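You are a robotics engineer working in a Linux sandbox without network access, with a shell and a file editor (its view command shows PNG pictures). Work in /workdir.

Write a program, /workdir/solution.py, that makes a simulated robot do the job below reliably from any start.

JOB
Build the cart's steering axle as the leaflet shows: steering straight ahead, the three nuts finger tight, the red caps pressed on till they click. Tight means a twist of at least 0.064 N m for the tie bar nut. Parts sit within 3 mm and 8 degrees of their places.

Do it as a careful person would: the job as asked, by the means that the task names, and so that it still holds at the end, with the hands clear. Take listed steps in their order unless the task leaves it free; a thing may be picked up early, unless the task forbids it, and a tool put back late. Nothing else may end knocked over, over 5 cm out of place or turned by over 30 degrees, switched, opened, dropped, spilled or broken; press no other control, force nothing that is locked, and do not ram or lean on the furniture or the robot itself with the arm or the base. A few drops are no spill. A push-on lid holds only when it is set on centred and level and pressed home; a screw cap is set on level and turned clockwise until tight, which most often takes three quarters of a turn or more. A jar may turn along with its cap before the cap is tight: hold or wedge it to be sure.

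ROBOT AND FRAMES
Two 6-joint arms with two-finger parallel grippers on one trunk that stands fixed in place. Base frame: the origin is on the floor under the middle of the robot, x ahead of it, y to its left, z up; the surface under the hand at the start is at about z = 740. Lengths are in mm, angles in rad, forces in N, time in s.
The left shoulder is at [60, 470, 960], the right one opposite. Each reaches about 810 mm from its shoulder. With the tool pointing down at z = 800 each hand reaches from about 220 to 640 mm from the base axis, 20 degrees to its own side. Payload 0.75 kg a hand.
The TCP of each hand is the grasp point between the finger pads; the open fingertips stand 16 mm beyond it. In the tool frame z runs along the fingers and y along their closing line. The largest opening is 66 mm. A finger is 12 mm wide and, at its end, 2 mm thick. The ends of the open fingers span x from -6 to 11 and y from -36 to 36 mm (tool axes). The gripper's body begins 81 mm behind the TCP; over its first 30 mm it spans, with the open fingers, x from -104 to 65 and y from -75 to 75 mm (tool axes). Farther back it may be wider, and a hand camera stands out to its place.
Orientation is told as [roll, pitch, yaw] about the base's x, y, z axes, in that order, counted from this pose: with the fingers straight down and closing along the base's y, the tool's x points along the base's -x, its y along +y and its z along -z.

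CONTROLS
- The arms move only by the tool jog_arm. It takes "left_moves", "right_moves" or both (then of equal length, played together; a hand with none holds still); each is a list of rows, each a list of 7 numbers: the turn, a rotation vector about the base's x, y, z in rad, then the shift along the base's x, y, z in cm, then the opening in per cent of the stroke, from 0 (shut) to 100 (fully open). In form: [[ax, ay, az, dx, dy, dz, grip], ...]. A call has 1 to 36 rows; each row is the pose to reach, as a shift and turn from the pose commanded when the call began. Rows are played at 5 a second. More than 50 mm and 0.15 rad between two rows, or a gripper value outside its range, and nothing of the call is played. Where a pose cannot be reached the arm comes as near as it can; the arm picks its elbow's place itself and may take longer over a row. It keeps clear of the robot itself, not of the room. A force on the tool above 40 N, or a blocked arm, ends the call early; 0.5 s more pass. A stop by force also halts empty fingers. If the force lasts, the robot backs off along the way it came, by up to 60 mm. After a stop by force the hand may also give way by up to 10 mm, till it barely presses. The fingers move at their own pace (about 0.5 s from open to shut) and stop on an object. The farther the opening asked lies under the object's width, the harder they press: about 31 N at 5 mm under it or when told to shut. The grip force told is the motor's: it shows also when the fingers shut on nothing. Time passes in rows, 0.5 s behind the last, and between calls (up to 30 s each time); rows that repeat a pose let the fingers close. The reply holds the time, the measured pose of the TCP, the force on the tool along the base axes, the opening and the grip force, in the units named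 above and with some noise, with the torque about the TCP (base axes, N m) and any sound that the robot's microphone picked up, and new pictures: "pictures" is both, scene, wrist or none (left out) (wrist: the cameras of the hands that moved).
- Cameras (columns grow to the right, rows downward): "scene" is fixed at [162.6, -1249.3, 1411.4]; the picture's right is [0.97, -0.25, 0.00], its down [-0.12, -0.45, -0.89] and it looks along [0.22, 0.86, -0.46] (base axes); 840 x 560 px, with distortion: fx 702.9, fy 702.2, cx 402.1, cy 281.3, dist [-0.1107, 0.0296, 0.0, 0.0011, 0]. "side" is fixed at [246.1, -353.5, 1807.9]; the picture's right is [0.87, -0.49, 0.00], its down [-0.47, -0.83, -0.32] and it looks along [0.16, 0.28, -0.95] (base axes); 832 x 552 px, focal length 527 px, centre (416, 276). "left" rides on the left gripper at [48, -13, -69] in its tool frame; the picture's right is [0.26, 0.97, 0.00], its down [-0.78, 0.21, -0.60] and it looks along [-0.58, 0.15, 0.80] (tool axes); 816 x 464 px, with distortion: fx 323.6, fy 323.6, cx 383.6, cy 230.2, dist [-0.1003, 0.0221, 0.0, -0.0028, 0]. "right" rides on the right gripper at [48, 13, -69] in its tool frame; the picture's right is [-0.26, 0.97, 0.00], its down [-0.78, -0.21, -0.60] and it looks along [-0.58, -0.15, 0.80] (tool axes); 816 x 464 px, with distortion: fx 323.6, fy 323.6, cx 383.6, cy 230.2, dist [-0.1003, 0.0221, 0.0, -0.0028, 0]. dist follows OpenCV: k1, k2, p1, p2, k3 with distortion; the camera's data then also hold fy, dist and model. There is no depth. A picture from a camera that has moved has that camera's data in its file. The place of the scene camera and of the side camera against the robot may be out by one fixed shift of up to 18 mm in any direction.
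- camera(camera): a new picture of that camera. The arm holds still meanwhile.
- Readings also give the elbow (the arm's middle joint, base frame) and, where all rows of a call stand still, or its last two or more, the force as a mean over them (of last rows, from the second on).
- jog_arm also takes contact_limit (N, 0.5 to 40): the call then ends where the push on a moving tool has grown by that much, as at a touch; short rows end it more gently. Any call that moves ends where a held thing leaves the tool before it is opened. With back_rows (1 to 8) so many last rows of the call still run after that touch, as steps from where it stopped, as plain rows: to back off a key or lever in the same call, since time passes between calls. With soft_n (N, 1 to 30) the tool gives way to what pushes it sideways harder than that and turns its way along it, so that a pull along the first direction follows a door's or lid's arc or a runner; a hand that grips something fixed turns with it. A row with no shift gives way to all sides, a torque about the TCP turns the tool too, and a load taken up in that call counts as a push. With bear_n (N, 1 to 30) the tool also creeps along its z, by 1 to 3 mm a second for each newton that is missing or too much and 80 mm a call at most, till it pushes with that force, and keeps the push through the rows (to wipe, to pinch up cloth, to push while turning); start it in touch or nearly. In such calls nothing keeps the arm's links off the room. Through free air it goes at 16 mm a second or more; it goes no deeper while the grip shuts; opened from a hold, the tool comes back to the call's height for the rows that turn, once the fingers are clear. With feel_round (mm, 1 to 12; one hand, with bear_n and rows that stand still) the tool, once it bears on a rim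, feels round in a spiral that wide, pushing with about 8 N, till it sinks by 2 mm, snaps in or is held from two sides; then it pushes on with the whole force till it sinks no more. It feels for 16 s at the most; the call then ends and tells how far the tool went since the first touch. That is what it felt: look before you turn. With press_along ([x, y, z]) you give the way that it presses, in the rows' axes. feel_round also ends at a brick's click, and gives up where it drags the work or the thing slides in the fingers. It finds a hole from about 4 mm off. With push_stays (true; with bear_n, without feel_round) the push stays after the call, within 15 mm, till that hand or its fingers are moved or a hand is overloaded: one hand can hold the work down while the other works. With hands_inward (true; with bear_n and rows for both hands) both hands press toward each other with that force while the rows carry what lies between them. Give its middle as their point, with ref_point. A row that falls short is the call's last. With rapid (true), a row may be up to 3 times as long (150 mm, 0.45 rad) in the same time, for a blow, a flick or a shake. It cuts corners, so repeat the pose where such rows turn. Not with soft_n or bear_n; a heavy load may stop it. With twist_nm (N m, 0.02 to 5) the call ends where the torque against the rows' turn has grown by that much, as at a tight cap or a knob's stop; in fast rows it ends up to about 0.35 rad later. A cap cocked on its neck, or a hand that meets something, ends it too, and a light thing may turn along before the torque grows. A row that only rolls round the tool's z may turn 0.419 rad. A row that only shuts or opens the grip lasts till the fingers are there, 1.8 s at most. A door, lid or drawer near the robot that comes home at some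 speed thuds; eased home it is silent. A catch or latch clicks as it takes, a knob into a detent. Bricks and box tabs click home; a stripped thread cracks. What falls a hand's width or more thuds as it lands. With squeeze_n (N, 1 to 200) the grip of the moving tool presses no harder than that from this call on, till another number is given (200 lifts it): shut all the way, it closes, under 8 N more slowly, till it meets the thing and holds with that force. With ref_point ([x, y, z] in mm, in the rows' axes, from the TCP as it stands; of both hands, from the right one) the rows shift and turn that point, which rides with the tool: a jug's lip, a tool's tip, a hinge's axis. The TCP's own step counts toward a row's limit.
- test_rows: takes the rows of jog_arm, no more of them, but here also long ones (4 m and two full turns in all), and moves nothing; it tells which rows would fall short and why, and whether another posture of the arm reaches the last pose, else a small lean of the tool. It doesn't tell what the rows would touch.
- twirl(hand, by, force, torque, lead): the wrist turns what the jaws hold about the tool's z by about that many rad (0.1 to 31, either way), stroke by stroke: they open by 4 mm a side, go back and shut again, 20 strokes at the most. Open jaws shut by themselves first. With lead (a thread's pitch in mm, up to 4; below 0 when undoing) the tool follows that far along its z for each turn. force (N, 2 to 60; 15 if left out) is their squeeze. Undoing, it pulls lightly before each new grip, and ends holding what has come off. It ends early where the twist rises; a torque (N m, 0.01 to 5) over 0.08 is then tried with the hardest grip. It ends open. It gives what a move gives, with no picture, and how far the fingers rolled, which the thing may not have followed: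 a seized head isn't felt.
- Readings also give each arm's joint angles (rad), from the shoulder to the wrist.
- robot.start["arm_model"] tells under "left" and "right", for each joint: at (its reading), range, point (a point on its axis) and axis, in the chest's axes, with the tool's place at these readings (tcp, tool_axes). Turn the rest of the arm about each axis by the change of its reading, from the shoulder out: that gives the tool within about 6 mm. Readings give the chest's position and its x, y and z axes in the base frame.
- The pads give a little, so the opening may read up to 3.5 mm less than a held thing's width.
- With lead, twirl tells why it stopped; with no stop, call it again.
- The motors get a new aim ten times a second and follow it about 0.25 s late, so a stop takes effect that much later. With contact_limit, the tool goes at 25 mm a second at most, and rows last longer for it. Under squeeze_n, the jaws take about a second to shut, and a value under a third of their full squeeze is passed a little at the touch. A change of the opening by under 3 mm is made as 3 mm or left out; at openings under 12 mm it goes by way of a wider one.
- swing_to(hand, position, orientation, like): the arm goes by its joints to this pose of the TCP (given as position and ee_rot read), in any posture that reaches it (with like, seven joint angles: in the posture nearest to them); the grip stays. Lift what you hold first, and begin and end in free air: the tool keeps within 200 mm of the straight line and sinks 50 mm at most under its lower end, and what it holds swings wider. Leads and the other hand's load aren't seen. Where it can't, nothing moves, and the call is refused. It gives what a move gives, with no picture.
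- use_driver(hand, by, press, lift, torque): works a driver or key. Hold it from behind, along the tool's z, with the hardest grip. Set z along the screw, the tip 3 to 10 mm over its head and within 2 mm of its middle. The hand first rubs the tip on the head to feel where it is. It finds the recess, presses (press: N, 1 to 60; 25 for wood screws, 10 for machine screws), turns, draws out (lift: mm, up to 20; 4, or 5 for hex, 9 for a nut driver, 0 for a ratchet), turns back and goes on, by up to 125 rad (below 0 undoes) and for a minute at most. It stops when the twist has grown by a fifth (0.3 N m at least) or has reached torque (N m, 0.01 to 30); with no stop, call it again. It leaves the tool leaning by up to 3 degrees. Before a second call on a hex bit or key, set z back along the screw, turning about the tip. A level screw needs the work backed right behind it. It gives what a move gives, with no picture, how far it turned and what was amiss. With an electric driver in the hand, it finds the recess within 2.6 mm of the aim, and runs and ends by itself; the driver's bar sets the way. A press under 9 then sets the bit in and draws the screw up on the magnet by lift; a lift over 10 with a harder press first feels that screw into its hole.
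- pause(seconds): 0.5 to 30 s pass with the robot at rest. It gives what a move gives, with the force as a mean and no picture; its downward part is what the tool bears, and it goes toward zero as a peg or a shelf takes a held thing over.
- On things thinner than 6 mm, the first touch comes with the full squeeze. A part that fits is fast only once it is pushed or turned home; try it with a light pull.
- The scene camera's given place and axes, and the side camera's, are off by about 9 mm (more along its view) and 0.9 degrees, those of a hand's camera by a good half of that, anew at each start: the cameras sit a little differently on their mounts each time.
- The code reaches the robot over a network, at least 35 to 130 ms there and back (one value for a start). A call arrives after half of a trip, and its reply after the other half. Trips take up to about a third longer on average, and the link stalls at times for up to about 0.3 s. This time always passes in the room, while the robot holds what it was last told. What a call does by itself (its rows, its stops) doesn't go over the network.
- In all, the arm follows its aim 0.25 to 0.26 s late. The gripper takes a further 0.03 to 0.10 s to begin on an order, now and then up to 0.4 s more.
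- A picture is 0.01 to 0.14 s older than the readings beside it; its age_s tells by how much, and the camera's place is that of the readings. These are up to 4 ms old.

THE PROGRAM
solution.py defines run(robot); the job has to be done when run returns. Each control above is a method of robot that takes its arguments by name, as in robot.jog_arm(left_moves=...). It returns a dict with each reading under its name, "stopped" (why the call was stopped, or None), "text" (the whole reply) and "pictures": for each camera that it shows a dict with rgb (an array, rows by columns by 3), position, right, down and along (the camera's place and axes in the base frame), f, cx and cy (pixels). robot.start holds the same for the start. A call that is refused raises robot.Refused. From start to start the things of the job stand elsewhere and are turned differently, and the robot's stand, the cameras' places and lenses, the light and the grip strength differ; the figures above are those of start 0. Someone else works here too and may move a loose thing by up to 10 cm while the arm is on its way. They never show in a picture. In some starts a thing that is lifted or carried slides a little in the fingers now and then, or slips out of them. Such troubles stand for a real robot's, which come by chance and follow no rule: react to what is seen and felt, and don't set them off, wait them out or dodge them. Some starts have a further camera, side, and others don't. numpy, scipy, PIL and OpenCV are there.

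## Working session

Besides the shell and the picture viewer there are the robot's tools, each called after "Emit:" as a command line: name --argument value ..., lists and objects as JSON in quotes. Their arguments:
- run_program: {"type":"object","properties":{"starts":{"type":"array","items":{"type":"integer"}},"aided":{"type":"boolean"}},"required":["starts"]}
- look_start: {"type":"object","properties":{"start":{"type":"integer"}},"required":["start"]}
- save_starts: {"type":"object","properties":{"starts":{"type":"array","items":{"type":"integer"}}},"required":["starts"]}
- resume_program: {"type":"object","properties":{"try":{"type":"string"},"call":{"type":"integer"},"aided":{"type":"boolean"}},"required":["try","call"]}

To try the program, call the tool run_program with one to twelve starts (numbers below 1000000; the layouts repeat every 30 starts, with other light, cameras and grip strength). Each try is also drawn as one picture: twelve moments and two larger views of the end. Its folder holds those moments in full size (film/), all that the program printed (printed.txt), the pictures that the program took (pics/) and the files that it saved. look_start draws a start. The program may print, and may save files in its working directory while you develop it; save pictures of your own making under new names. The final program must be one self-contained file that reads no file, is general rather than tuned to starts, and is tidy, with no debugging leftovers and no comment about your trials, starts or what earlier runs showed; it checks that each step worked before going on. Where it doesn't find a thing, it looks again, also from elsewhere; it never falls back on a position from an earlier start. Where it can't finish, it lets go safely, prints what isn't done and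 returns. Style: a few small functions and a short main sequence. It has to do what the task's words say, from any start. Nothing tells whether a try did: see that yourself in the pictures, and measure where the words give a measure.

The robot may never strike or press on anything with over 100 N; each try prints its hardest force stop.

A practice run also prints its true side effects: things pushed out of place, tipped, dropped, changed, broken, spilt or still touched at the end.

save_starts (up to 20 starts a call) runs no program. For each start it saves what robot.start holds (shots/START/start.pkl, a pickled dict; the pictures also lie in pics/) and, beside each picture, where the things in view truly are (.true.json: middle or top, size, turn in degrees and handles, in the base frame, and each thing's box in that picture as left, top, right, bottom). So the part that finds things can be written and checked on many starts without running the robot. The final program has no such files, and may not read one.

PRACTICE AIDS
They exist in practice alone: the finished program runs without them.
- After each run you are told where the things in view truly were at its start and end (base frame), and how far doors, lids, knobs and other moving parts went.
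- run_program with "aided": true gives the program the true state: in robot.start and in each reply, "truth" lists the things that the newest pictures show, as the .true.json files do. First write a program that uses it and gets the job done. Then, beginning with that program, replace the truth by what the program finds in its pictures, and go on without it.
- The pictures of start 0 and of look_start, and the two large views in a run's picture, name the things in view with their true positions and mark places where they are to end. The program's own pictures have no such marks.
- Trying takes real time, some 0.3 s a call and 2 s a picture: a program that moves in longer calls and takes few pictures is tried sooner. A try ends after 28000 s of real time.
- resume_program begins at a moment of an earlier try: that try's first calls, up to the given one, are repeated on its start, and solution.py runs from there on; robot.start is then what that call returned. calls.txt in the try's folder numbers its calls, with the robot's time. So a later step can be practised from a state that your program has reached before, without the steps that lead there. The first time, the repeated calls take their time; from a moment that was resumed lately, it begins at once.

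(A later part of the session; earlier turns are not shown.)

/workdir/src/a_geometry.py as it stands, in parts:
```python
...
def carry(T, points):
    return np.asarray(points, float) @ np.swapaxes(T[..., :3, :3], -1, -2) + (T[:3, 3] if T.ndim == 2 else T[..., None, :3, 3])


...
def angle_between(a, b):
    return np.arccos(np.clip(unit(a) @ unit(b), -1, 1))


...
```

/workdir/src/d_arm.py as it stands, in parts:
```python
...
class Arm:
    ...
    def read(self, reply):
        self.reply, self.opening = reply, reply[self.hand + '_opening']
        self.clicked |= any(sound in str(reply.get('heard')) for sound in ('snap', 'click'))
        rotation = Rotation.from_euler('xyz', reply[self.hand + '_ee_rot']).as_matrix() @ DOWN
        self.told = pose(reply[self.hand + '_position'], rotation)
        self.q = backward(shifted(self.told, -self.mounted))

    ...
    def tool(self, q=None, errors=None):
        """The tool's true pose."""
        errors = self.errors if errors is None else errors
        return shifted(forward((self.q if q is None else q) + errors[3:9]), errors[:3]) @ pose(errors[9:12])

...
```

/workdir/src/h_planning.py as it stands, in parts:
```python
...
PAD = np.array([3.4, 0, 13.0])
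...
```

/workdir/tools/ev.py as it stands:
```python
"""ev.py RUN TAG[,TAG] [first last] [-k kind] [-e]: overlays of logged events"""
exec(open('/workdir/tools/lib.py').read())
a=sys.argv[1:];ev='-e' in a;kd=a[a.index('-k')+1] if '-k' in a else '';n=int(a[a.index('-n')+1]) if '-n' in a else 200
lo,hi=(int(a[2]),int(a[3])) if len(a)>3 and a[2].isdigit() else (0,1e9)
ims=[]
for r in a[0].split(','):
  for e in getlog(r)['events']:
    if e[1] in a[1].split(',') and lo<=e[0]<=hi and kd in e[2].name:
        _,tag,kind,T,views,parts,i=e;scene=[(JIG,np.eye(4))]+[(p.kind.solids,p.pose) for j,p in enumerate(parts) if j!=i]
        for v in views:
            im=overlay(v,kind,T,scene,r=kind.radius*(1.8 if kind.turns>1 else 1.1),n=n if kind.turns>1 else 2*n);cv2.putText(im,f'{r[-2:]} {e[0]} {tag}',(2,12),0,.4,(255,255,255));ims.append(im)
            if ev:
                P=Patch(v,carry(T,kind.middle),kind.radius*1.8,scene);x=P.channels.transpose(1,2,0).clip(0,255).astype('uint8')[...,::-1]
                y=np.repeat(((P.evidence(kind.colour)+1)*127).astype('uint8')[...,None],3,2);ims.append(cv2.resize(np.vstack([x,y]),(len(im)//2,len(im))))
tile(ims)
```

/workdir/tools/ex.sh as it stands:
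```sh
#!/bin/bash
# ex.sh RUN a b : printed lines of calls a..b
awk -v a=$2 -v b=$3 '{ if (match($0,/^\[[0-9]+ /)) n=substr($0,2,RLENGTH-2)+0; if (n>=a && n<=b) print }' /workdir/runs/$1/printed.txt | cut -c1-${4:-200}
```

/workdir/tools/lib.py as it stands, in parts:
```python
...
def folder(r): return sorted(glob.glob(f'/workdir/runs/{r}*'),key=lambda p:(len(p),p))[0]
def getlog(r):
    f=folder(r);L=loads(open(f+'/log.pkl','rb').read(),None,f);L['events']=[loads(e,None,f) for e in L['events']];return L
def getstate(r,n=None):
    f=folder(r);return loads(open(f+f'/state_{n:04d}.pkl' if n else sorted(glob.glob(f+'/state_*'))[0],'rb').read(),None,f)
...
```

```bash
cd /workdir; cat > tools/calls.py <<'EOF'
"""calls.py RUN hand a b [truth-substring]: tool poses, forces"""
exec(open('/workdir/tools/lib.py').read())
r,hand,a,b=sys.argv[1:5];L=getlog(r);st=sorted(glob.glob(folder(r)+'/state_*'))
arm=[x for x in getstate(r).arms if x.hand==hand][0]
for n,name,k,o in L['calls']:
    if int(a)<=n<=int(b):
        arm.read(o);T=arm.tool();rows=k.get(hand+'_moves')
        print(n,name,len(rows) if rows else '',np.array(rows[-1][3:6])*10 if rows else '','pad',carry(T,PAD),'lean',round(np.degrees(angle_between(T[:3,2],-Z))),'F',o[hand+'_force'],'open',o[hand+'_opening'],o.get('heard') or '',(o['stopped'] or '')[:50])
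        if len(sys.argv)>5:
            for t in o.get('truth',[]):
                if any(w in t['name'] for w in sys.argv[5].split(',')): print('      ',t['name'],t['centre'],t.get('yaw'),t.get('tilt'))
EOF
python3 tools/calls.py 026_start16 left 455 494 beam,bar,knuckle,yoke
```

```text
455 jog_arm 5 [ 0.24 -1.68 55.34] pad [142.43  45.67  43.3 ] lean 30 F [2.6, -1.9, -4.8] open 33.4  
       left steering knuckle [423.0, 186.0, 800.0] -29.0 1
       right steering knuckle [471.0, -121.0, 800.0] -30.0 1
       steering yoke [427.0, -2.0, 801.0] -30.0 0
       steering tie bar [571.0, 46.0, 796.0] -90.0 1
       tie bar washer [385.0, -232.0, 762.0] -90.0 0
       tie bar washer [385.0, -284.0, 762.0] -90.0 0
       tie bar washer [385.0, -336.0, 762.0] -90.0 0
       drawbar pin [342.0, -180.0, 774.0] 127.0 0
       tie bar nut [596.0, -242.0, 756.0] -6.0 0
       tie bar nut [552.0, -284.0, 756.0] -155.0 0
456 jog_arm 7 [-107.94   25.2    16.94] pad [38.26 65.68 85.33] lean 30 F [1.8, -1.5, -1.5] open 33.4  
       left steering knuckle [423.0, 186.0, 800.0] -29.0 1
       right steering knuckle [471.0, -121.0, 800.0] -30.0 1
       steering yoke [427.0, -2.0, 801.0] -30.0 0
       steering tie bar [467.0, 66.0, 838.0] -90.0 0
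       tie bar washer [385.0, -232.0, 762.0] -90.0 0
       tie bar washer [385.0, -284.0, 762.0] -90.0 0
       tie bar washer [385.0, -336.0, 762.0] -90.0 0
       drawbar pin [342.0, -180.0, 774.0] 127.0 0
       tie bar nut [596.0, -242.0, 756.0] -6.0 0
       tie bar nut [552.0, -284.0, 756.0] -155.0 0
457 jog_arm 3 [  2.86   3.73 -14.73] pad [41.88 68.39 76.58] lean 30 F [0.0, -0.3, -1.0] open 33.4  
       left steering knuckle [423.0, 186.0, 800.0] -29.0 1
       right steering knuckle [471.0, -121.0, 800.0] -30.0 1
       steering yoke [427.0, -2.0, 801.0] -30.0 0
       steering tie bar [470.0, 69.0, 829.0] -90.0 1
       tie bar washer [385.0, -232.0, 762.0] -90.0 0
       tie bar washer [385.0, -284.0, 762.0] -90.0 0
       tie bar washer [385.0, -336.0, 762.0] -90.0 0
       drawbar pin [342.0, -180.0, 774.0] 127.0 0
       tie bar nut [596.0, -242.0, 756.0] -6.0 0
       tie bar nut [552.0, -284.0, 756.0] -155.0 0
458 jog_arm 3 [ -1.31  -2.6  -10.68] pad [42.27 69.31 65.5 ] lean 30 F [0.0, 1.8, -0.5] open 33.4  
       left steering knuckle [423.0, 186.0, 800.0] -29.0 1
       right steering knuckle [471.0, -121.0, 800.0] -30.0 1
       steering yoke [427.0, -2.0, 801.0] -30.0 0
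       steering tie bar [471.0, 69.0, 818.0] -90.0 0
       tie bar washer [385.0, -232.0, 762.0] -90.0 0
       tie bar washer [385.0, -284.0, 762.0] -90.0 0
       tie bar washer [385.0, -336.0, 762.0] -90.0 0
       drawbar pin [342.0, -180.0, 774.0] 127.0 0
       tie bar nut [596.0, -242.0, 756.0] -6.0 0
       tie bar nut [552.0, -284.0, 756.0] -155.0 0
459 jog_arm 2 [-1.37 -1.36 -1.01] pad [41.48 67.48 64.43] lean 30 F [0.0, 0.8, 0.1] open 33.4  
       left steering knuckle [423.0, 186.0, 800.0] -29.0 1
       right steering knuckle [471.0, -121.0, 800.0] -30.0 1
       steering yoke [427.0, -2.0, 801.0] -30.0 1
       steering tie bar [470.0, 68.0, 817.0] -90.0 0
       tie bar washer [385.0, -232.0, 762.0] -90.0 0
       tie bar washer [385.0, -284.0, 762.0] -90.0 0
       tie bar washer [385.0, -336.0, 762.0] -90.0 0
       drawbar pin [342.0, -180.0, 774.0] 127.0 0
       tie bar nut [596.0, -242.0, 756.0] -6.0 0
       tie bar nut [552.0, -284.0, 756.0] -155.0 0
460 jog_arm 3 [ -0.19  -0.45 -10.35] pad [44.84 64.99 64.22] lean 31 F [-0.5, 1.3, 6.3] open 33.4  
       left steering knuckle [423.0, 186.0, 800.0] -30.0 1
       right steering knuckle [472.0, -124.0, 800.0] -34.0 1
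       steering yoke [427.0, -2.0, 801.0] -32.0 1
       steering tie bar [473.0, 65.0, 817.0] -89.0 1
       tie bar washer [385.0, -232.0, 762.0] -90.0 0
       tie bar washer [385.0, -284.0, 762.0] -90.0 0
       tie bar washer [385.0, -336.0, 762.0] -90.0 0
       drawbar pin [342.0, -180.0, 774.0] 127.0 0
       tie bar nut [596.0, -242.0, 756.0] -6.0 0
       tie bar nut [552.0, -284.0, 756.0] -155.0 0
461 jog_arm 3 [ 7.2  -4.85 41.19] pad [43.93 65.64 73.44] lean 31 F [1.8, -1.0, -3.5] open 33.4  
       left steering knuckle [423.0, 186.0, 800.0] -30.0 1
       right steering knuckle [472.0, -125.0, 800.0] -35.0 1
       steering yoke [427.0, -2.0, 801.0] -32.0 0
       steering tie bar [472.0, 66.0, 826.0] -89.0 1
       tie bar washer [385.0, -232.0, 762.0] -90.0 0
       tie bar washer [385.0, -284.0, 762.0] -90.0 0
       tie bar washer [385.0, -336.0, 762.0] -90.0 0
       drawbar pin [342.0, -180.0, 774.0] 127.0 0
       tie bar nut [596.0, -242.0, 756.0] -6.0 0
       tie bar nut [552.0, -284.0, 756.0] -155.0 0
462 jog_arm 2 [ -4.3    2.3  -16.75] pad [42.5  66.1  75.18] lean 30 F [-2.3, 2.5, -1.6] open 33.4  
       left steering knuckle [423.0, 186.0, 800.0] -30.0 1
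       right steering knuckle [472.0, -125.0, 800.0] -35.0 1
       steering yoke [427.0, -2.0, 801.0] -32.0 0
       steering tie bar [471.0, 66.0, 828.0] -90.0 1
       tie bar washer [385.0, -232.0, 762.0] -90.0 0
       tie bar washer [385.0, -284.0, 762.0] -90.0 0
       tie bar washer [385.0, -336.0, 762.0] -90.0 0
       drawbar pin [342.0, -180.0, 774.0] 127.0 0
       tie bar nut [596.0, -242.0, 756.0] -6.0 0
       tie bar nut [552.0, -284.0, 756.0] -155.0 0
463 jog_arm 3 [  0.61   2.67 -13.46] pad [42.77 64.7  65.77] lean 31 F [0.6, -0.2, 0.2] open 33.4  
       left steering knuckle [423.0, 186.0, 800.0] -30.0 1
       right steering knuckle [472.0, -125.0, 800.0] -35.0 1
       steering yoke [427.0, -2.0, 801.0] -32.0 0
       steering tie bar [471.0, 65.0, 818.0] -90.0 1
       tie bar washer [385.0, -232.0, 762.0] -90.0 0
       tie bar washer [385.0, -284.0, 762.0] -90.0 0
       tie bar washer [385.0, -336.0, 762.0] -90.0 0
       drawbar pin [342.0, -180.0, 774.0] 127.0 0
       tie bar nut [596.0, -242.0, 756.0] -6.0 0
       tie bar nut [552.0, -284.0, 756.0] -155.0 0
464 jog_arm 2 [ 0.88  1.52 -1.24] pad [43.27 65.22 64.45] lean 30 F [-1.8, 1.2, 0.0] open 33.4  
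       left steering knuckle [423.0, 186.0, 800.0] -30.0 1
       right steering knuckle [472.0, -124.0, 800.0] -35.0 1
       steering yoke [427.0, -2.0, 801.0] -32.0 1
       steering tie bar [471.0, 66.0, 817.0] -90.0 0
       tie bar washer [385.0, -232.0, 762.0] -90.0 0
       tie bar washer [385.0, -284.0, 762.0] -90.0 0
       tie bar washer [385.0, -336.0, 762.0] -90.0 0
       drawbar pin [342.0, -180.0, 774.0] 127.0 0
       tie bar nut [596.0, -242.0, 756.0] -6.0 0
       tie bar nut [552.0, -284.0, 756.0] -155.0 0
465 jog_arm 2 [-0.07  0.64  0.99] pad [43.27 65.32 64.45] lean 30 F [0.0, -1.0, 1.5] open 33.4  
       left steering knuckle [423.0, 186.0, 800.0] -30.0 1
       right steering knuckle [472.0, -124.0, 800.0] -35.0 1
       steering yoke [427.0, -2.0, 801.0] -32.0 1
       steering tie bar [471.0, 66.0, 817.0] -90.0 0
       tie bar washer [385.0, -232.0, 762.0] -90.0 0
       tie bar washer [385.0, -284.0, 762.0] -90.0 0
       tie bar washer [385.0, -336.0, 762.0] -90.0 0
       drawbar pin [342.0, -180.0, 774.0] 127.0 0
       tie bar nut [596.0, -242.0, 756.0] -6.0 0
       tie bar nut [552.0, -284.0, 756.0] -155.0 0
466 jog_arm 2 [0.17 0.53 0.87] pad [43.29 65.43 64.35] lean 30 F [1.3, -2.0, 2.6] open 33.4  
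       left steering knuckle [423.0, 186.0, 800.0] -29.0 1
       right steering knuckle [472.0, -125.0, 800.0] -35.0 1
       steering yoke [427.0, -2.0, 801.0] -32.0 1
       steering tie bar [471.0, 66.0, 817.0] -90.0 0
       tie bar washer [385.0, -232.0, 762.0] -90.0 0
       tie bar washer [385.0, -284.0, 762.0] -90.0 0
       tie bar washer [385.0, -336.0, 762.0] -90.0 0
       drawbar pin [342.0, -180.0, 774.0] 127.0 0
       tie bar nut [596.0, -242.0, 756.0] -6.0 0
       tie bar nut [552.0, -284.0, 756.0] -155.0 0
467 jog_arm 3 [  0.99   0.23 -12.46] pad [46.4  63.77 64.12] lean 31 F [-0.7, 1.0, 7.5] open 33.4  
       left steering knuckle [423.0, 186.0, 800.0] -29.0 1
       right steering knuckle [473.0, -125.0, 800.0] -36.0 1
       steering yoke [427.0, -2.0, 801.0] -34.0 1
       steering tie bar [475.0, 64.0, 817.0] -89.0 1
       tie bar washer [385.0, -232.0, 762.0] -90.0 0
       tie bar washer [385.0, -284.0, 762.0] -90.0 0
       tie bar washer [385.0, -336.0, 762.0] -90.0 0
       drawbar pin [342.0, -180.0, 774.0] 127.0 0
       tie bar nut [596.0, -242.0, 756.0] -6.0 0
       tie bar nut [552.0, -284.0, 756.0] -155.0 0
468 jog_arm 3 [ 6.21 -4.89 41.57] pad [46.33 65.39 73.3 ] lean 31 F [1.5, -0.9, -3.1] open 33.4  
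       left steering knuckle [423.0, 186.0, 800.0] -29.0 1
       right steering knuckle [473.0, -125.0, 800.0] -36.0 1
       steering yoke [427.0, -2.0, 801.0] -34.0 0
       steering tie bar [475.0, 66.0, 826.0] -89.0 0
       tie bar washer [385.0, -232.0, 762.0] -90.0 0
       tie bar washer [385.0, -284.0, 762.0] -90.0 0
       tie bar washer [385.0, -336.0, 762.0] -90.0 0
       drawbar pin [342.0, -180.0, 774.0] 127.0 0
       tie bar nut [596.0, -242.0, 756.0] -6.0 0
       tie bar nut [552.0, -284.0, 756.0] -155.0 0
469 jog_arm 2 [ -4.65   1.83 -17.4 ] pad [45.25 64.78 74.07] lean 31 F [-0.1, 0.1, -1.5] open 33.4  
       left steering knuckle [423.0, 186.0, 800.0] -29.0 1
       right steering knuckle [473.0, -125.0, 800.0] -36.0 1
       steering yoke [427.0, -2.0, 801.0] -34.0 0
       steering tie bar [474.0, 65.0, 827.0] -90.0 1
       tie bar washer [385.0, -232.0, 762.0] -90.0 0
       tie bar washer [385.0, -284.0, 762.0] -90.0 0
       tie bar washer [385.0, -336.0, 762.0] -90.0 0
       drawbar pin [342.0, -180.0, 774.0] 127.0 0
       tie bar nut [596.0, -242.0, 756.0] -6.0 0
       tie bar nut [552.0, -284.0, 756.0] -155.0 0
470 jog_arm 2 [ 0.08 -1.22 -7.98] pad [44.96 67.04 66.31] lean 30 F [-3.2, 2.6, -0.2] open 33.4  
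       left steering knuckle [423.0, 186.0, 800.0] -29.0 1
       right steering knuckle [473.0, -126.0, 800.0] -36.0 1
       steering yoke [427.0, -2.0, 801.0] -34.0 0
       steering tie bar [473.0, 67.0, 819.0] -90.0 1
       tie bar washer [385.0, -232.0, 762.0] -90.0 0
       tie bar washer [385.0, -284.0, 762.0] -90.0 0
       tie bar washer [385.0, -336.0, 762.0] -90.0 0
       drawbar pin [342.0, -180.0, 774.0] 127.0 0
       tie bar nut [596.0, -242.0, 756.0] -6.0 0
       tie bar nut [552.0, -284.0, 756.0] -155.0 0
471 jog_arm 2 [-1.08 -0.82 -2.41] pad [44.89 64.56 65.6 ] lean 30 F [-1.2, 0.8, -1.0] open 33.4  
       left steering knuckle [423.0, 186.0, 800.0] -29.0 1
       right steering knuckle [473.0, -126.0, 800.0] -36.0 1
       steering yoke [427.0, -2.0, 801.0] -34.0 0
       steering tie bar [473.0, 65.0, 818.0] -90.0 1
       tie bar washer [385.0, -232.0, 762.0] -90.0 0
       tie bar washer [385.0, -284.0, 762.0] -90.0 0
       tie bar washer [385.0, -336.0, 762.0] -90.0 0
       drawbar pin [342.0, -180.0, 774.0] 127.0 0
       tie bar nut [596.0, -242.0, 756.0] -6.0 0
       tie bar nut [552.0, -284.0, 756.0] -155.0 0
472 jog_arm 3 [  0.32   2.13 -12.79] pad [47.55 63.04 64.09] lean 31 F [-2.3, 3.1, 9.7] open 33.4  
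       left steering knuckle [425.0, 187.0, 800.0] -32.0 1
       right steering knuckle [473.0, -127.0, 800.0] -38.0 1
       steering yoke [427.0, -2.0, 801.0] -36.0 0
       steering tie bar [476.0, 63.0, 817.0] -91.0 2
       tie bar washer [385.0, -232.0, 762.0] -90.0 0
       tie bar washer [385.0, -284.0, 762.0] -90.0 0
       tie bar washer [385.0, -336.0, 762.0] -90.0 0
       drawbar pin [342.0, -180.0, 774.0] 127.0 0
       tie bar nut [596.0, -242.0, 756.0] -6.0 0
       tie bar nut [552.0, -284.0, 756.0] -155.0 0
473 jog_arm 3 [ 5.25 -4.09 40.  ] pad [45.83 64.63 71.45] lean 30 F [1.0, -1.1, -4.6] open 33.4  
       left steering knuckle [424.0, 187.0, 800.0] -31.0 1
       right steering knuckle [473.0, -127.0, 800.0] -38.0 1
       steering yoke [427.0, -2.0, 801.0] -36.0 0
       steering tie bar [474.0, 65.0, 824.0] -91.0 1
       tie bar washer [385.0, -232.0, 762.0] -90.0 0
       tie bar washer [385.0, -284.0, 762.0] -90.0 0
       tie bar washer [385.0, -336.0, 762.0] -90.0 0
       drawbar pin [342.0, -180.0, 774.0] 127.0 0
       tie bar nut [596.0, -242.0, 756.0] -6.0 0
       tie bar nut [552.0, -284.0, 756.0] -155.0 0
474 jog_arm 2 [-3.13  1.95 -8.02] pad [44.76 63.74 70.42] lean 30 F [3.1, -2.6, -3.5] open 33.4  
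       left steering knuckle [424.0, 187.0, 800.0] -31.0 1
       right steering knuckle [473.0, -127.0, 800.0] -38.0 1
       steering yoke [427.0, -2.0, 801.0] -36.0 0
       steering tie bar [473.0, 64.0, 823.0] -90.0 1
       tie bar washer [385.0, -232.0, 762.0] -90.0 0
       tie bar washer [385.0, -284.0, 762.0] -90.0 0
       tie bar washer [385.0, -336.0, 762.0] -90.0 0
       drawbar pin [342.0, -180.0, 774.0] 127.0 0
       tie bar nut [596.0, -242.0, 756.0] -6.0 0
       tie bar nut [552.0, -284.0, 756.0] -155.0 0
475 jog_arm 2 [  1.59  -2.82 -12.28] pad [49.26 63.51 70.15] lean 29 F [-3.6, 2.1, -2.4] open 33.4  
       left steering knuckle [424.0, 187.0, 800.0] -31.0 1
       right steering knuckle [473.0, -127.0, 800.0] -38.0 1
       steering yoke [427.0, -2.0, 801.0] -36.0 0
       steering tie bar [478.0, 64.0, 823.0] -90.0 2
       tie bar washer [385.0, -232.0, 762.0] -90.0 0
       tie bar washer [385.0, -284.0, 762.0] -90.0 0
       tie bar washer [385.0, -336.0, 762.0] -90.0 0
       drawbar pin [342.0, -180.0, 774.0] 127.0 0
       tie bar nut [596.0, -242.0, 756.0] -6.0 0
       tie bar nut [552.0, -284.0, 756.0] -155.0 0
476 jog_arm 2 [-3.62  1.11 -7.78] pad [47.69 62.64 66.82] lean 28 F [-0.3, -0.6, -0.3] open 33.4  
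       left steering knuckle [424.0, 187.0, 800.0] -31.0 1
       right steering knuckle [473.0, -127.0, 800.0] -38.0 1
       steering yoke [427.0, -2.0, 801.0] -36.0 0
       steering tie bar [476.0, 63.0, 819.0] -90.0 2
       tie bar washer [385.0, -232.0, 762.0] -90.0 0
       tie bar washer [385.0, -284.0, 762.0] -90.0 0
       tie bar washer [385.0, -336.0, 762.0] -90.0 0
       drawbar pin [342.0, -180.0, 774.0] 127.0 0
       tie bar nut [596.0, -242.0, 756.0] -6.0 0
       tie bar nut [552.0, -284.0, 756.0] -155.0 0
477 jog_arm 2 [-0.43  0.04 -1.7 ] pad [47.17 63.27 63.96] lean 28 F [-0.7, 0.6, -0.1] open 33.4  
       left steering knuckle [424.0, 187.0, 800.0] -31.0 1
       right steering knuckle [473.0, -127.0, 800.0] -37.0 1
       steering yoke [427.0, -2.0, 801.0] -36.0 0
       steering tie bar [475.0, 63.0, 817.0] -90.0 2
       tie bar washer [385.0, -232.0, 762.0] -90.0 0
       tie bar washer [385.0, -284.0, 762.0] -90.0 0
       tie bar washer [385.0, -336.0, 762.0] -90.0 0
       drawbar pin [342.0, -180.0, 774.0] 127.0 0
       tie bar nut [596.0, -242.0, 756.0] -6.0 0
       tie bar nut [552.0, -284.0, 756.0] -155.0 0
478 jog_arm 3 [  1.34   0.28 -10.13] pad [46.74 62.61 56.4 ] lean 29 F [-1.3, 1.3, 2.0] open 33.4  
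       left steering knuckle [425.0, 187.0, 800.0] -31.0 1
       right steering knuckle [473.0, -126.0, 800.0] -37.0 1
       steering yoke [427.0, -2.0, 801.0] -37.0 0
       steering tie bar [475.0, 63.0, 809.0] -90.0 3
       tie bar washer [385.0, -232.0, 762.0] -90.0 0
       tie bar washer [385.0, -284.0, 762.0] -90.0 0
       tie bar washer [385.0, -336.0, 762.0] -90.0 0
       drawbar pin [342.0, -180.0, 774.0] 127.0 0
       tie bar nut [596.0, -242.0, 756.0] -6.0 0
       tie bar nut [552.0, -284.0, 756.0] -155.0 0
479 jog_arm 3 [ -0.23  -0.76 -10.78] pad [50.5  59.83 56.29] lean 30 F [-1.5, 2.9, 10.2] open 33.4  
       left steering knuckle [427.0, 187.0, 800.0] -34.0 1
       right steering knuckle [473.0, -128.0, 800.0] -39.0 1
       steering yoke [427.0, -2.0, 801.0] -39.0 0
       steering tie bar [479.0, 60.0, 809.0] -90.0 3
       tie bar washer [385.0, -232.0, 762.0] -90.0 0
       tie bar washer [385.0, -284.0, 762.0] -90.0 0
       tie bar washer [385.0, -336.0, 762.0] -90.0 0
       drawbar pin [342.0, -180.0, 774.0] 127.0 0
       tie bar nut [596.0, -242.0, 756.0] -6.0 0
       tie bar nut [552.0, -284.0, 756.0] -155.0 0
480 jog_arm 3 [-0.32 -0.13 -2.2 ] pad [52.04 58.56 55.77] lean 30 F [-2.0, 3.1, 11.6] open 33.4  
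       left steering knuckle [428.0, 187.0, 800.0] -36.0 1
       right steering knuckle [474.0, -129.0, 800.0] -41.0 1
       steering yoke [427.0, -2.0, 801.0] -41.0 0
       steering tie bar [480.0, 59.0, 808.0] -90.0 3
       tie bar washer [385.0, -232.0, 762.0] -90.0 0
       tie bar washer [385.0, -284.0, 762.0] -90.0 0
       tie bar washer [385.0, -336.0, 762.0] -90.0 0
       drawbar pin [342.0, -180.0, 774.0] 127.0 0
       tie bar nut [596.0, -242.0, 756.0] -6.0 0
       tie bar nut [552.0, -284.0, 756.0] -155.0 0
481 jog_arm 3 [ 0.61  0.58 -1.  ] pad [54.02 57.52 54.21] lean 31 F [1.4, -1.5, 10.6] open 33.3  
       left steering knuckle [429.0, 187.0, 800.0] -37.0 1
       right steering knuckle [474.0, -130.0, 800.0] -42.0 1
       steering yoke [426.0, -2.0, 801.0] -42.0 0
       steering tie bar [482.0, 58.0, 808.0] -90.0 4
       tie bar washer [385.0, -232.0, 762.0] -90.0 0
       tie bar washer [385.0, -284.0, 762.0] -90.0 0
       tie bar washer [385.0, -336.0, 762.0] -90.0 0
       drawbar pin [342.0, -180.0, 774.0] 127.0 0
       tie bar nut [596.0, -242.0, 756.0] -6.0 0
       tie bar nut [552.0, -284.0, 756.0] -155.0 0
482 jog_arm 3 [ 1.17 -2.67  1.7 ] pad [54.41 57.28 54.04] lean 29 F [-2.7, 2.3, 9.6] open 33.3  
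       left steering knuckle [430.0, 187.0, 800.0] -37.0 1
       right steering knuckle [474.0, -131.0, 800.0] -42.0 1
       steering yoke [426.0, -2.0, 801.0] -42.0 0
       steering tie bar [482.0, 58.0, 808.0] -90.0 4
       tie bar washer [385.0, -232.0, 762.0] -90.0 0
       tie bar washer [385.0, -284.0, 762.0] -90.0 0
       tie bar washer [385.0, -336.0, 762.0] -90.0 0
       drawbar pin [342.0, -180.0, 774.0] 127.0 0
       tie bar nut [596.0, -242.0, 756.0] -6.0 0
       tie bar nut [552.0, -284.0, 756.0] -155.0 0
483 jog_arm 3 [1.4  0.78 0.34] pad [54.17 57.05 54.14] lean 30 F [-2.7, 1.6, 8.9] open 33.1  
       left steering knuckle [430.0, 187.0, 800.0] -37.0 1
       right steering knuckle [474.0, -131.0, 800.0] -43.0 1
       steering yoke [426.0, -2.0, 801.0] -43.0 0
       steering tie bar [482.0, 58.0, 808.0] -90.0 6
       tie bar washer [385.0, -232.0, 762.0] -90.0 0
       tie bar washer [385.0, -284.0, 762.0] -90.0 0
       tie bar washer [385.0, -336.0, 762.0] -90.0 0
       drawbar pin [342.0, -180.0, 774.0] 127.0 0
       tie bar nut [596.0, -242.0, 756.0] -6.0 0
       tie bar nut [552.0, -284.0, 756.0] -155.0 0
484 jog_arm 3 [-1.92  2.36 -3.56] pad [55.28 58.26 50.91] lean 32 F [1.4, -0.8, 11.3] open 29.1  
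       left steering knuckle [430.0, 187.0, 800.0] -37.0 1
       right steering knuckle [474.0, -130.0, 800.0] -42.0 1
       steering yoke [427.0, -2.0, 801.0] -42.0 1
       steering tie bar [482.0, 59.0, 809.0] -90.0 20
       tie bar washer [385.0, -232.0, 762.0] -90.0 0
       tie bar washer [385.0, -284.0, 762.0] -90.0 0
       tie bar washer [385.0, -336.0, 762.0] -90.0 0
       drawbar pin [342.0, -180.0, 774.0] 127.0 0
       tie bar nut [596.0, -242.0, 756.0] -6.0 0
       tie bar nut [552.0, -284.0, 756.0] -155.0 0
485 jog_arm 5 [10.47 -6.58 68.41] pad [47.87 63.29 52.55] lean 29 F [5.8, -4.4, -14.5] open 29.6  
       left steering knuckle [429.0, 187.0, 800.0] -36.0 1
       right steering knuckle [473.0, -126.0, 800.0] -36.0 1
       steering yoke [427.0, -2.0, 802.0] -36.0 1
       steering tie bar [475.0, 64.0, 811.0] -90.0 21
       tie bar washer [385.0, -232.0, 762.0] -90.0 0
       tie bar washer [385.0, -284.0, 762.0] -90.0 0
       tie bar washer [385.0, -336.0, 762.0] -90.0 0
       drawbar pin [342.0, -180.0, 774.0] 127.0 0
       tie bar nut [596.0, -242.0, 756.0] -6.0 0
       tie bar nut [552.0, -284.0, 756.0] -155.0 0
486 jog_arm 6 [ 81.39 -46.82 -21.01] pad [ 87.05 -32.27  79.42] lean 30 F [-27.9, 14.1, 6.2] open 26.6  
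       left steering knuckle [449.0, 170.0, 879.0] -48.0 14
       right steering knuckle [479.0, -151.0, 801.0] -58.0 15
       steering yoke [434.0, -12.0, 839.0] -107.0 15
       steering tie bar [513.0, -35.0, 835.0] -123.0 26
       tie bar washer [386.0, -232.0, 762.0] -90.0 0
       tie bar washer [386.0, -284.0, 762.0] -90.0 0
       tie bar washer [386.0, -336.0, 762.0] -90.0 0
       drawbar pin [343.0, -180.0, 774.0] 127.0 0
       tie bar nut [597.0, -242.0, 756.0] -6.0 0
       tie bar nut [553.0, -284.0, 756.0] -155.0 0
487 jog_arm 11 [ 39.73  51.1  -59.79] pad [ 85.95 -38.95  66.79] lean 31 F [-7.0, 6.7, -4.6] open 25.8  stopped in row 7 (left hand): the arm was blocked 
       left steering knuckle [449.0, 175.0, 856.0] -48.0 9
       right steering knuckle [483.0, -150.0, 801.0] -59.0 10
       steering yoke [435.0, -8.0, 828.0] -113.0 11
       steering tie bar [511.0, -40.0, 826.0] -123.0 25
       tie bar washer [391.0, -234.0, 762.0] -90.0 0
       tie bar washer [391.0, -286.0, 762.0] -90.0 0
       tie bar washer [391.0, -338.0, 762.0] -90.0 0
       drawbar pin [348.0, -182.0, 774.0] 127.0 0
       tie bar nut [602.0, -243.0, 756.0] -6.0 0
       tie bar nut [558.0, -285.0, 756.0] -155.0 0
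488 swing_to   pad [ 85.75 -37.05  58.55] lean 30 F [-23.2, 11.7, -0.4] open 25.6  
       left steering knuckle [449.0, 181.0, 835.0] -48.0 7
       right steering knuckle [484.0, -148.0, 800.0] -60.0 8
       steering yoke [436.0, -4.0, 819.0] -114.0 8
       steering tie bar [511.0, -38.0, 818.0] -122.0 25
       tie bar washer [391.0, -234.0, 762.0] -90.0 0
       tie bar washer [391.0, -286.0, 762.0] -90.0 0
       tie bar washer [391.0, -338.0, 762.0] -90.0 0
       drawbar pin [348.0, -182.0, 774.0] 127.0 0
       tie bar nut [602.0, -243.0, 756.0] -6.0 0
       tie bar nut [558.0, -285.0, 756.0] -155.0 0
489 jog_arm 10 [ 38.85  57.26 -49.9 ] pad [ 84.2  -38.06  51.31] lean 31 F [-5.8, 6.9, 4.8] open 25.3  stopped in row 7 (left hand): the arm was blocked 
       left steering knuckle [448.0, 183.0, 823.0] -48.0 6
       right steering knuckle [484.0, -147.0, 799.0] -60.0 7
       steering yoke [436.0, -2.0, 813.0] -116.0 7
       steering tie bar [510.0, -39.0, 812.0] -121.0 26
       tie bar washer [391.0, -234.0, 762.0] -90.0 0
       tie bar washer [391.0, -286.0, 762.0] -90.0 0
       tie bar washer [392.0, -338.0, 762.0] -90.0 0
       drawbar pin [348.0, -182.0, 774.0] 127.0 0
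       tie bar nut [602.0, -243.0, 756.0] -6.0 0
       tie bar nut [558.0, -285.0, 756.0] -155.0 0
490 swing_to   pad [ 84.62 -38.47  51.53] lean 31 F [-18.8, 8.1, 6.1] open 25.3  
       left steering knuckle [448.0, 183.0, 823.0] -48.0 6
       right steering knuckle [484.0, -147.0, 799.0] -60.0 7
       steering yoke [435.0, -2.0, 813.0] -116.0 7
       steering tie bar [510.0, -38.0, 812.0] -121.0 26
       tie bar washer [391.0, -234.0, 762.0] -90.0 0
       tie bar washer [391.0, -286.0, 762.0] -90.0 0
       tie bar washer [392.0, -338.0, 762.0] -90.0 0
       drawbar pin [348.0, -182.0, 774.0] 127.0 0
       tie bar nut [602.0, -243.0, 756.0] -6.0 0
       tie bar nut [558.0, -285.0, 756.0] -155.0 0
491 jog_arm 2 [ 1.21 -2.74 10.5 ] pad [ 84.74 -38.38  51.44] lean 31 F [-17.4, 7.2, 2.0] open 25.3  
       left steering knuckle [448.0, 183.0, 823.0] -48.0 6
       right steering knuckle [484.0, -147.0, 799.0] -60.0 7
       steering yoke [436.0, -3.0, 813.0] -116.0 7
       steering tie bar [510.0, -38.0, 812.0] -121.0 26
       tie bar washer [391.0, -234.0, 762.0] -90.0 0
       tie bar washer [391.0, -286.0, 762.0] -90.0 0
       tie bar washer [392.0, -338.0, 762.0] -90.0 0
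       drawbar pin [348.0, -182.0, 774.0] 127.0 0
       tie bar nut [602.0, -243.0, 756.0] -6.0 0
       tie bar nut [558.0, -285.0, 756.0] -155.0 0
492 jog_arm 4 [0. 0. 0.] pad [ 92.42 -34.04  51.96] lean 31 F [-13.3, 3.7, 0.4] open 38.7  
       left steering knuckle [448.0, 182.0, 823.0] -49.0 6
       right steering knuckle [484.0, -147.0, 799.0] -60.0 6
       steering yoke [435.0, -3.0, 813.0] -112.0 6
       steering tie bar [512.0, -33.0, 812.0] -116.0 25
       tie bar washer [391.0, -234.0, 762.0] -90.0 0
       tie bar washer [391.0, -286.0, 762.0] -90.0 0
       tie bar washer [392.0, -338.0, 762.0] -90.0 0
       drawbar pin [348.0, -182.0, 774.0] 127.0 0
       tie bar nut [602.0, -243.0, 756.0] -6.0 0
       tie bar nut [558.0, -285.0, 756.0] -155.0 0
493 jog_arm 6 [ 4.83  6.93 50.13] pad [ 94.31 -22.47  52.67] lean 29 F [0.1, -8.4, -7.5] open 38.1  
       left steering knuckle [448.0, 182.0, 823.0] -49.0 5
       right steering knuckle [484.0, -147.0, 800.0] -60.0 6
       steering yoke [435.0, -3.0, 813.0] -102.0 5
       steering tie bar [515.0, -21.0, 814.0] -110.0 23
       tie bar washer [391.0, -234.0, 762.0] -90.0 0
       tie bar washer [391.0, -286.0, 762.0] -90.0 0
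       tie bar washer [392.0, -338.0, 762.0] -90.0 0
       drawbar pin [348.0, -182.0, 774.0] 127.0 0
       tie bar nut [602.0, -243.0, 756.0] -6.0 0
       tie bar nut [558.0, -285.0, 756.0] -155.0 0
494 jog_arm 12 [-86.84  50.35  49.85] pad [89.54  3.41 57.88] lean 23 F [-5.0, 4.4, -0.4] open 36.5  stopped in row 5 (left hand): the arm was blocked 
       left steering knuckle [448.0, 182.0, 823.0] -49.0 5
       right steering knuckle [483.0, -148.0, 800.0] -61.0 6
       steering yoke [434.0, -4.0, 813.0] -82.0 6
       steering tie bar [516.0, 7.0, 810.0] -111.0 17
       tie bar washer [391.0, -234.0, 762.0] -90.0 0
       tie bar washer [391.0, -286.0, 762.0] -90.0 0
       tie bar washer [392.0, -338.0, 762.0] -90.0 0
       drawbar pin [348.0, -182.0, 774.0] 127.0 0
       tie bar nut [602.0, -243.0, 756.0] -6.0 0
       tie bar nut [558.0, -285.0, 756.0] -155.0 0
```

```bash
cd /workdir; tools/ex.sh 026_start3 60 135 130 | grep -v "^\[[0-9]* [0-9]*s\] track\|at grasp" | head -48;  tools/ex.sh 026_start3 270 330 130 | grep -v "^\[[0-9]* [0-9]*s\] track\|at grasp\|in hand\|lined" | head -50
```

```text
[63 195s] lined up [0. 0.] [ 0.02 -0.94 52.46 -0.35  0.32  0.15]
[64 196s] threading [ 1.52  0.48 48.27  0.11 -0.2   0.21] rise 50 [-3.1, -2.8, 10.0]
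[66 198s] in hand 0.73 22.8 [-0.46 -0.01  0.95] [-0.27  1.37  0.05]
[69 201s] lined up [-0.75 -0.25] [-1.37  0.21 53.38 -0.07  0.21  0.13]
[70 203s] threading [ 0.85  0.3  43.15  0.03 -0.07 -0.12] rise 50 [0.0, 0.2, 1.5]
[71 204s] down 0 [ 1.4   0.13 28.91 -0.03 -0.11 -0.03] [-0.9, 0.1, 1.3]
[72 205s] down 0 [ 1.39  0.28 14.67 -0.05  0.02 -0.33] [0.4, -0.1, 1.7]
[73 206s] down 0 [ 1.44  0.29  0.34  0.12 -0.28 -0.12] [-0.5, -0.6, 1.1]
[76 211s] seat thrust collar 0.32 0.59 [-0.24  0.01  0.83]
[76 211s] MARK thrust collar
[79 221s] examine thrust collar 0.61 [-45.02 416.72   4.48] moved [ 0.7  -0.19 -0.66] tilt 7
[79 221s] plan left 2.3 True [-0.  -0.  24.7] tilt 8
[84 229s] gripped [-0.34 -0.41 -0.4  -0.1   0.09 -0.53] 23.8 of 24.6
[85 231s] in hand 0.36 23.8 [ 1.15 -0.01 -0.22] [-0.1  -2.6   0.03]
[87 235s] in hand 0.64 23.8 [-0.66 -0.31 -0.07] [ 0.34 -1.85 -0.1 ]
[91 239s] lined up [0. 0.] [-0.09  0.28 53.05 -1.67 -1.22  0.13]
[92 240s] threading [-1.    2.83 46.14 -0.87 -0.79  0.03] rise 50 [7.2, -8.9, 7.5]
[94 243s] in hand 0.32 23.8 [-1.41 -0.07 -0.33] [-0.03 -0.46 -0.02]
[98 247s] lined up [ 0.   -0.25] [ 0.06 -2.2  52.49 -2.14 -1.56 -0.19]
[99 248s] threading [-1.56  2.29 47.73 -1.   -0.79  0.17] rise 50 [2.1, -3.0, 3.1]
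[101 250s] in hand 0.34 23.8 [ 0.3   0.19 -0.75] [-0.07 -0.74 -0.04]
[105 255s] lined up [ 0.25 -0.25] [ 1.41 -0.24 53.04 -2.65 -1.93  0.09]
[106 256s] threading [-2.5   4.76 49.2  -1.24 -0.82  0.21] rise 50 [1.9, -1.7, 4.8]
[108 259s] in hand 0.37 23.6 [-0.37  0.2  -0.37] [-0.12 -0.72 -0.  ]
[112 263s] lined up [ 0.25 -0.25] [ 2.2  -2.31 53.71 -3.57 -2.69  0.  ]
[113 265s] threading [-2.76  5.56 47.25 -1.57 -0.93 -0.2 ] rise 50 [5.9, -9.2, -2.6]
[115 267s] in hand 0.65 22.8 [-5.23  0.11  1.14] [0.01 0.7  0.04]
[118 270s] lined up [ 0.25 -0.25] [ 0.51 -0.86 54.27 -1.76 -1.1   0.26]
[119 271s] threading [-0.04  1.37 48.26 -0.95 -0.66  0.07] rise 50 [1.8, -2.9, 1.1]
[121 274s] in hand 0.7 22.8 [-0.22 -0.42  0.57] [-0.12 -0.86  0.19]
[125 278s] lined up [ 0. -1.] [-0.37 -1.05 52.72 -1.83 -1.35  0.2 ]
[126 279s] threading [-1.72  2.76 48.57 -1.02 -0.77 -0.09] rise 50 [5.0, -7.8, 6.3]
[128 282s] in hand 0.46 22.8 [-4.04  0.48  1.95] [-0.21 -0.88 -0.26]
[131 285s] lined up [ 0. -1.] [-0.18 -0.49 52.84 -1.49 -1.23  0.08]
[132 286s] threading [-3.06  2.15 47.59 -0.81 -0.18  0.07] rise 50 [2.2, -1.8, 6.1]
[134 288s] in hand 0.47 22.8 [ 0.1   0.3  -0.41] [-0.18 -1.36 -0.21]
[270 471s] threading [-0.03 -0.37 46.59  0.11 -0.26  0.11] rise 50 [1.0, 1.0, 11.9]
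[275 477s] threading [ 2.    2.97 49.38  0.44 -0.56  0.23] rise 50 [-0.1, 0.8, 12.8]
[282 485s] threading [ 1.87  2.62 49.39  0.45 -0.55  0.1 ] rise 50 [0.8, 1.3, 14.0]
[287 490s] threading [-0.39  1.25 47.11  0.23  0.09  0.09] rise 50 [-0.1, -0.3, 11.2]
[292 496s] threading [ 1.06  1.66 48.58  0.03 -0.18  0.21] rise 50 [0.1, 1.7, 8.5]
[296 501s] threading [ 0.75  1.79 48.86  0.71 -0.25  0.21] rise 50 [1.4, 0.6, 7.3]
[301 506s] threading [-0.35  0.57 46.85  0.41  0.    0.15] rise 50 [-1.5, -1.0, 10.2]
[307 513s] threading [ 0.37  1.66 48.71  0.52 -0.53  0.44] rise 50 [-3.0, -2.6, 9.1]
[312 519s] threading [-0.01  0.34 47.34 -0.02 -0.05  0.25] rise 50 [-1.8, -1.8, 10.6]
[317 525s] threading [-0.59 -0.56 46.47 -0.02  0.15  0.12] rise 50 [-3.5, -2.8, 7.5]
[323 531s] threading [-0.08  0.95 48.92  0.24 -0.03  0.25] rise 50 [-1.2, 1.0, 9.8]
Trying again, as the thrust collar does not go on its pin.
[328 539s] set down [ 0.19  0.31  0.82 -0.14  0.23  0.14]
```

```bash
cd /workdir; python3 tools/ev.py 026_start3 held,examine 55 400 -k collar -n 160; tools/ex.sh 026_start3 135 420 130 | grep "plan\|Trying\|threading\|down\|seat" | awk '{printf "%s\n",$0}' | cut -c1-100 | awk 'NR>0' | grep -v "^\[2[7-9]\|^\[3[01]"
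```

```text
[139 294s] threading [-5.8   8.42 45.62 -0.5  -0.47 -0.01] rise 50 [3.2, -4.7, 7.3]
[146 302s] threading [-10.4   12.4   41.62  -0.46  -0.12   0.01] rise 50 [0.6, -1.3, 0.6]
[153 311s] threading [-13.68  18.09  39.02   0.03   0.     0.17] rise 50 [-2.7, 3.6, 1.6]
[159 318s] threading [-17.86  24.02  32.39   0.57   0.4   -0.02] rise 50 [-0.9, 1.2, 1.2]
[166 328s] threading [-17.51  22.39  40.42  -0.96  -0.47  -0.13] rise 50 [-0.7, 1.2, -0.6]
Trying again, as the thrust collar does not go on its pin.
[171 334s] set down [ 0.72 -2.22  4.15 -0.36 -0.21 -0.15]
[178 355s] plan right 0.7 True [ 0.   0.  24.7] tilt 8
[188 370s] threading [ 0.51  1.08 46.52  0.1   0.04 -0.09] rise 50 [-0.7, -0.5, 5.5]
[193 375s] threading [ 0.48  0.19 47.11  0.06 -0.24  0.04] rise 50 [-1.6, -2.3, 2.4]
[197 380s] threading [-0.03 -0.84 47.68  0.53 -0.55 -0.07] rise 50 [-1.5, -0.7, 6.4]
[202 385s] threading [-0.15  0.81 46.97  0.37 -0.58 -0.03] rise 50 [1.5, 0.9, 2.0]
[209 393s] threading [ 0.26  1.   46.25  0.74 -0.44 -0.47] rise 50 [1.7, -0.3, 3.0]
[214 398s] threading [-0.26  1.01 46.33  0.42 -0.33 -0.04] rise 50 [1.8, 1.7, 2.9]
[218 402s] threading [ 0.35  0.28 46.58  0.54 -0.56  0.1 ] rise 50 [1.2, 1.5, 3.1]
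[225 410s] threading [-1.79  1.49 47.82  0.74 -0.29  0.04] rise 50 [-2.6, -2.6, 5.8]
[229 415s] threading [ 0.52  0.26 46.24  0.52 -0.45 -0.05] rise 50 [1.2, 2.1, 3.0]
[234 420s] threading [-0.03  0.18 47.16  0.68 -0.46 -0.31] rise 50 [1.4, 0.8, 4.2]
[240 427s] threading [-1.04 -1.04 47.86  0.29 -0.4  -0.05] rise 50 [-2.3, -1.4, 7.1]
[244 431s] threading [ 3.38 -1.04 47.95  0.47 -0.1  -0.01] rise 50 [-2.6, -1.9, 8.6]
Trying again, as the thrust collar does not go on its pin.
[249 438s] set down [-1.36  0.53  0.13 -0.1   0.1   0.01]
[254 450s] plan right 0.6 True [ 0.   0.  24.7] tilt 0
[264 465s] threading [-0.57  2.07 48.64 -0.01 -0.08 -0.02] rise 50 [-1.6, -0.8, 6.1]
[323 531s] threading [-0.08  0.95 48.92  0.24 -0.03  0.25] rise 50 [-1.2, 1.0, 9.8]
Trying again, as the thrust collar does not go on its pin.
[328 539s] set down [ 0.19  0.31  0.82 -0.14  0.23  0.14]
[333 552s] plan right 0.7 True [ 0.   0.  24.7] tilt 0
[345 568s] threading [ 2.87  0.61 46.19  0.4  -0.33 -0.07] rise 50 [2.3, 2.5, 3.4]
[352 576s] threading [ 2.22 -0.44 45.36 -0.15 -0.27 -0.21] rise 50 [0.3, 0.6, 1.2]
[353 577s] down 0 [ 2.48 -0.54 42.45 -0.14 -0.44 -0.27] [-3.6, -4.0, 16.3]
[354 578s] down 1 [ 2.49 -0.5  41.95 -0.03 -0.43 -0.27] [-5.1, -7.1, 18.1]
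[355 580s] down 2 [ 2.36 -0.49 41.68 -0.89 -1.39 -0.07] [-6.2, -6.8, 16.8]
[356 581s] down 3 [ 2.35 -0.25 41.47  1.34 -1.39 -0.16] [-2.4, -3.9, 11.7]
[357 582s] down 4 [ 2.23 -0.15 40.84  0.82  0.8   0.2 ] [-9.8, -12.2, 15.3]
[358 583s] down 5 [ 2.35 -0.3  40.19 -1.2  -0.78 -0.06] [-11.5, -14.2, 17.4]
Trying again, as the thrust collar sticks on its pin.
[362 590s] set down [-2.83 -0.52 -1.64 -0.4   0.15  0.17]
[367 603s] plan right 0.8 True [ 0.   0.  24.7] tilt 0
[379 623s] threading [ 0.06  0.4  44.37  0.07 -0.16 -0.24] rise 50 [0.8, -0.1, 1.4]
[380 624s] down 0 [ 0.05  0.66 28.85 -0.02 -0.08 -0.27] [0.3, -0.8, 1.8]
[381 625s] down 0 [ 0.21  0.59 14.74  0.11 -0.2  -0.28] [1.0, 0.6, 1.5]
[382 626s] down 0 [ 0.29  0.24  0.62 -0.02 -0.09 -0.3 ] [-1.2, -1.2, 7.6]
[385 631s] seat thrust collar 0.38 0.7 [ 0.21 -0.37  2.38]
[388 647s] plan left 5.7 False [-99.83 159.37  -0.06] tilt 17
[396 661s] set down [0.59 0.76 0.01 0.43 0.17 0.01]
[401 673s] plan left 0.3 True [  0.  140.   24.7] tilt 0
[410 686s] threading [ 0.33  0.06 43.75 -0.1  -0.08  0.01] rise 50 [1.2, -1.0, 2.4]
[411 687s] down 0 [ 0.01 -0.04 29.24 -0.12 -0.06  0.03] [1.2, -1.6, 1.5]
[412 688s] down 0 [ 0.1   0.02 14.81 -0.23 -0.1  -0.07] [1.5, -1.3, 0.5]
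[413 690s] down 0 [-0.07  0.12  0.81 -0.23 -0.2  -0.03] [1.6, -1.7, 1.6]
[416 694s] seat thrust collar 0.28 0.83 [-0.55  0.35  1.82]
[419 708s] plan right 0.7 True [ 0.   0.  32.7] tilt 6
```

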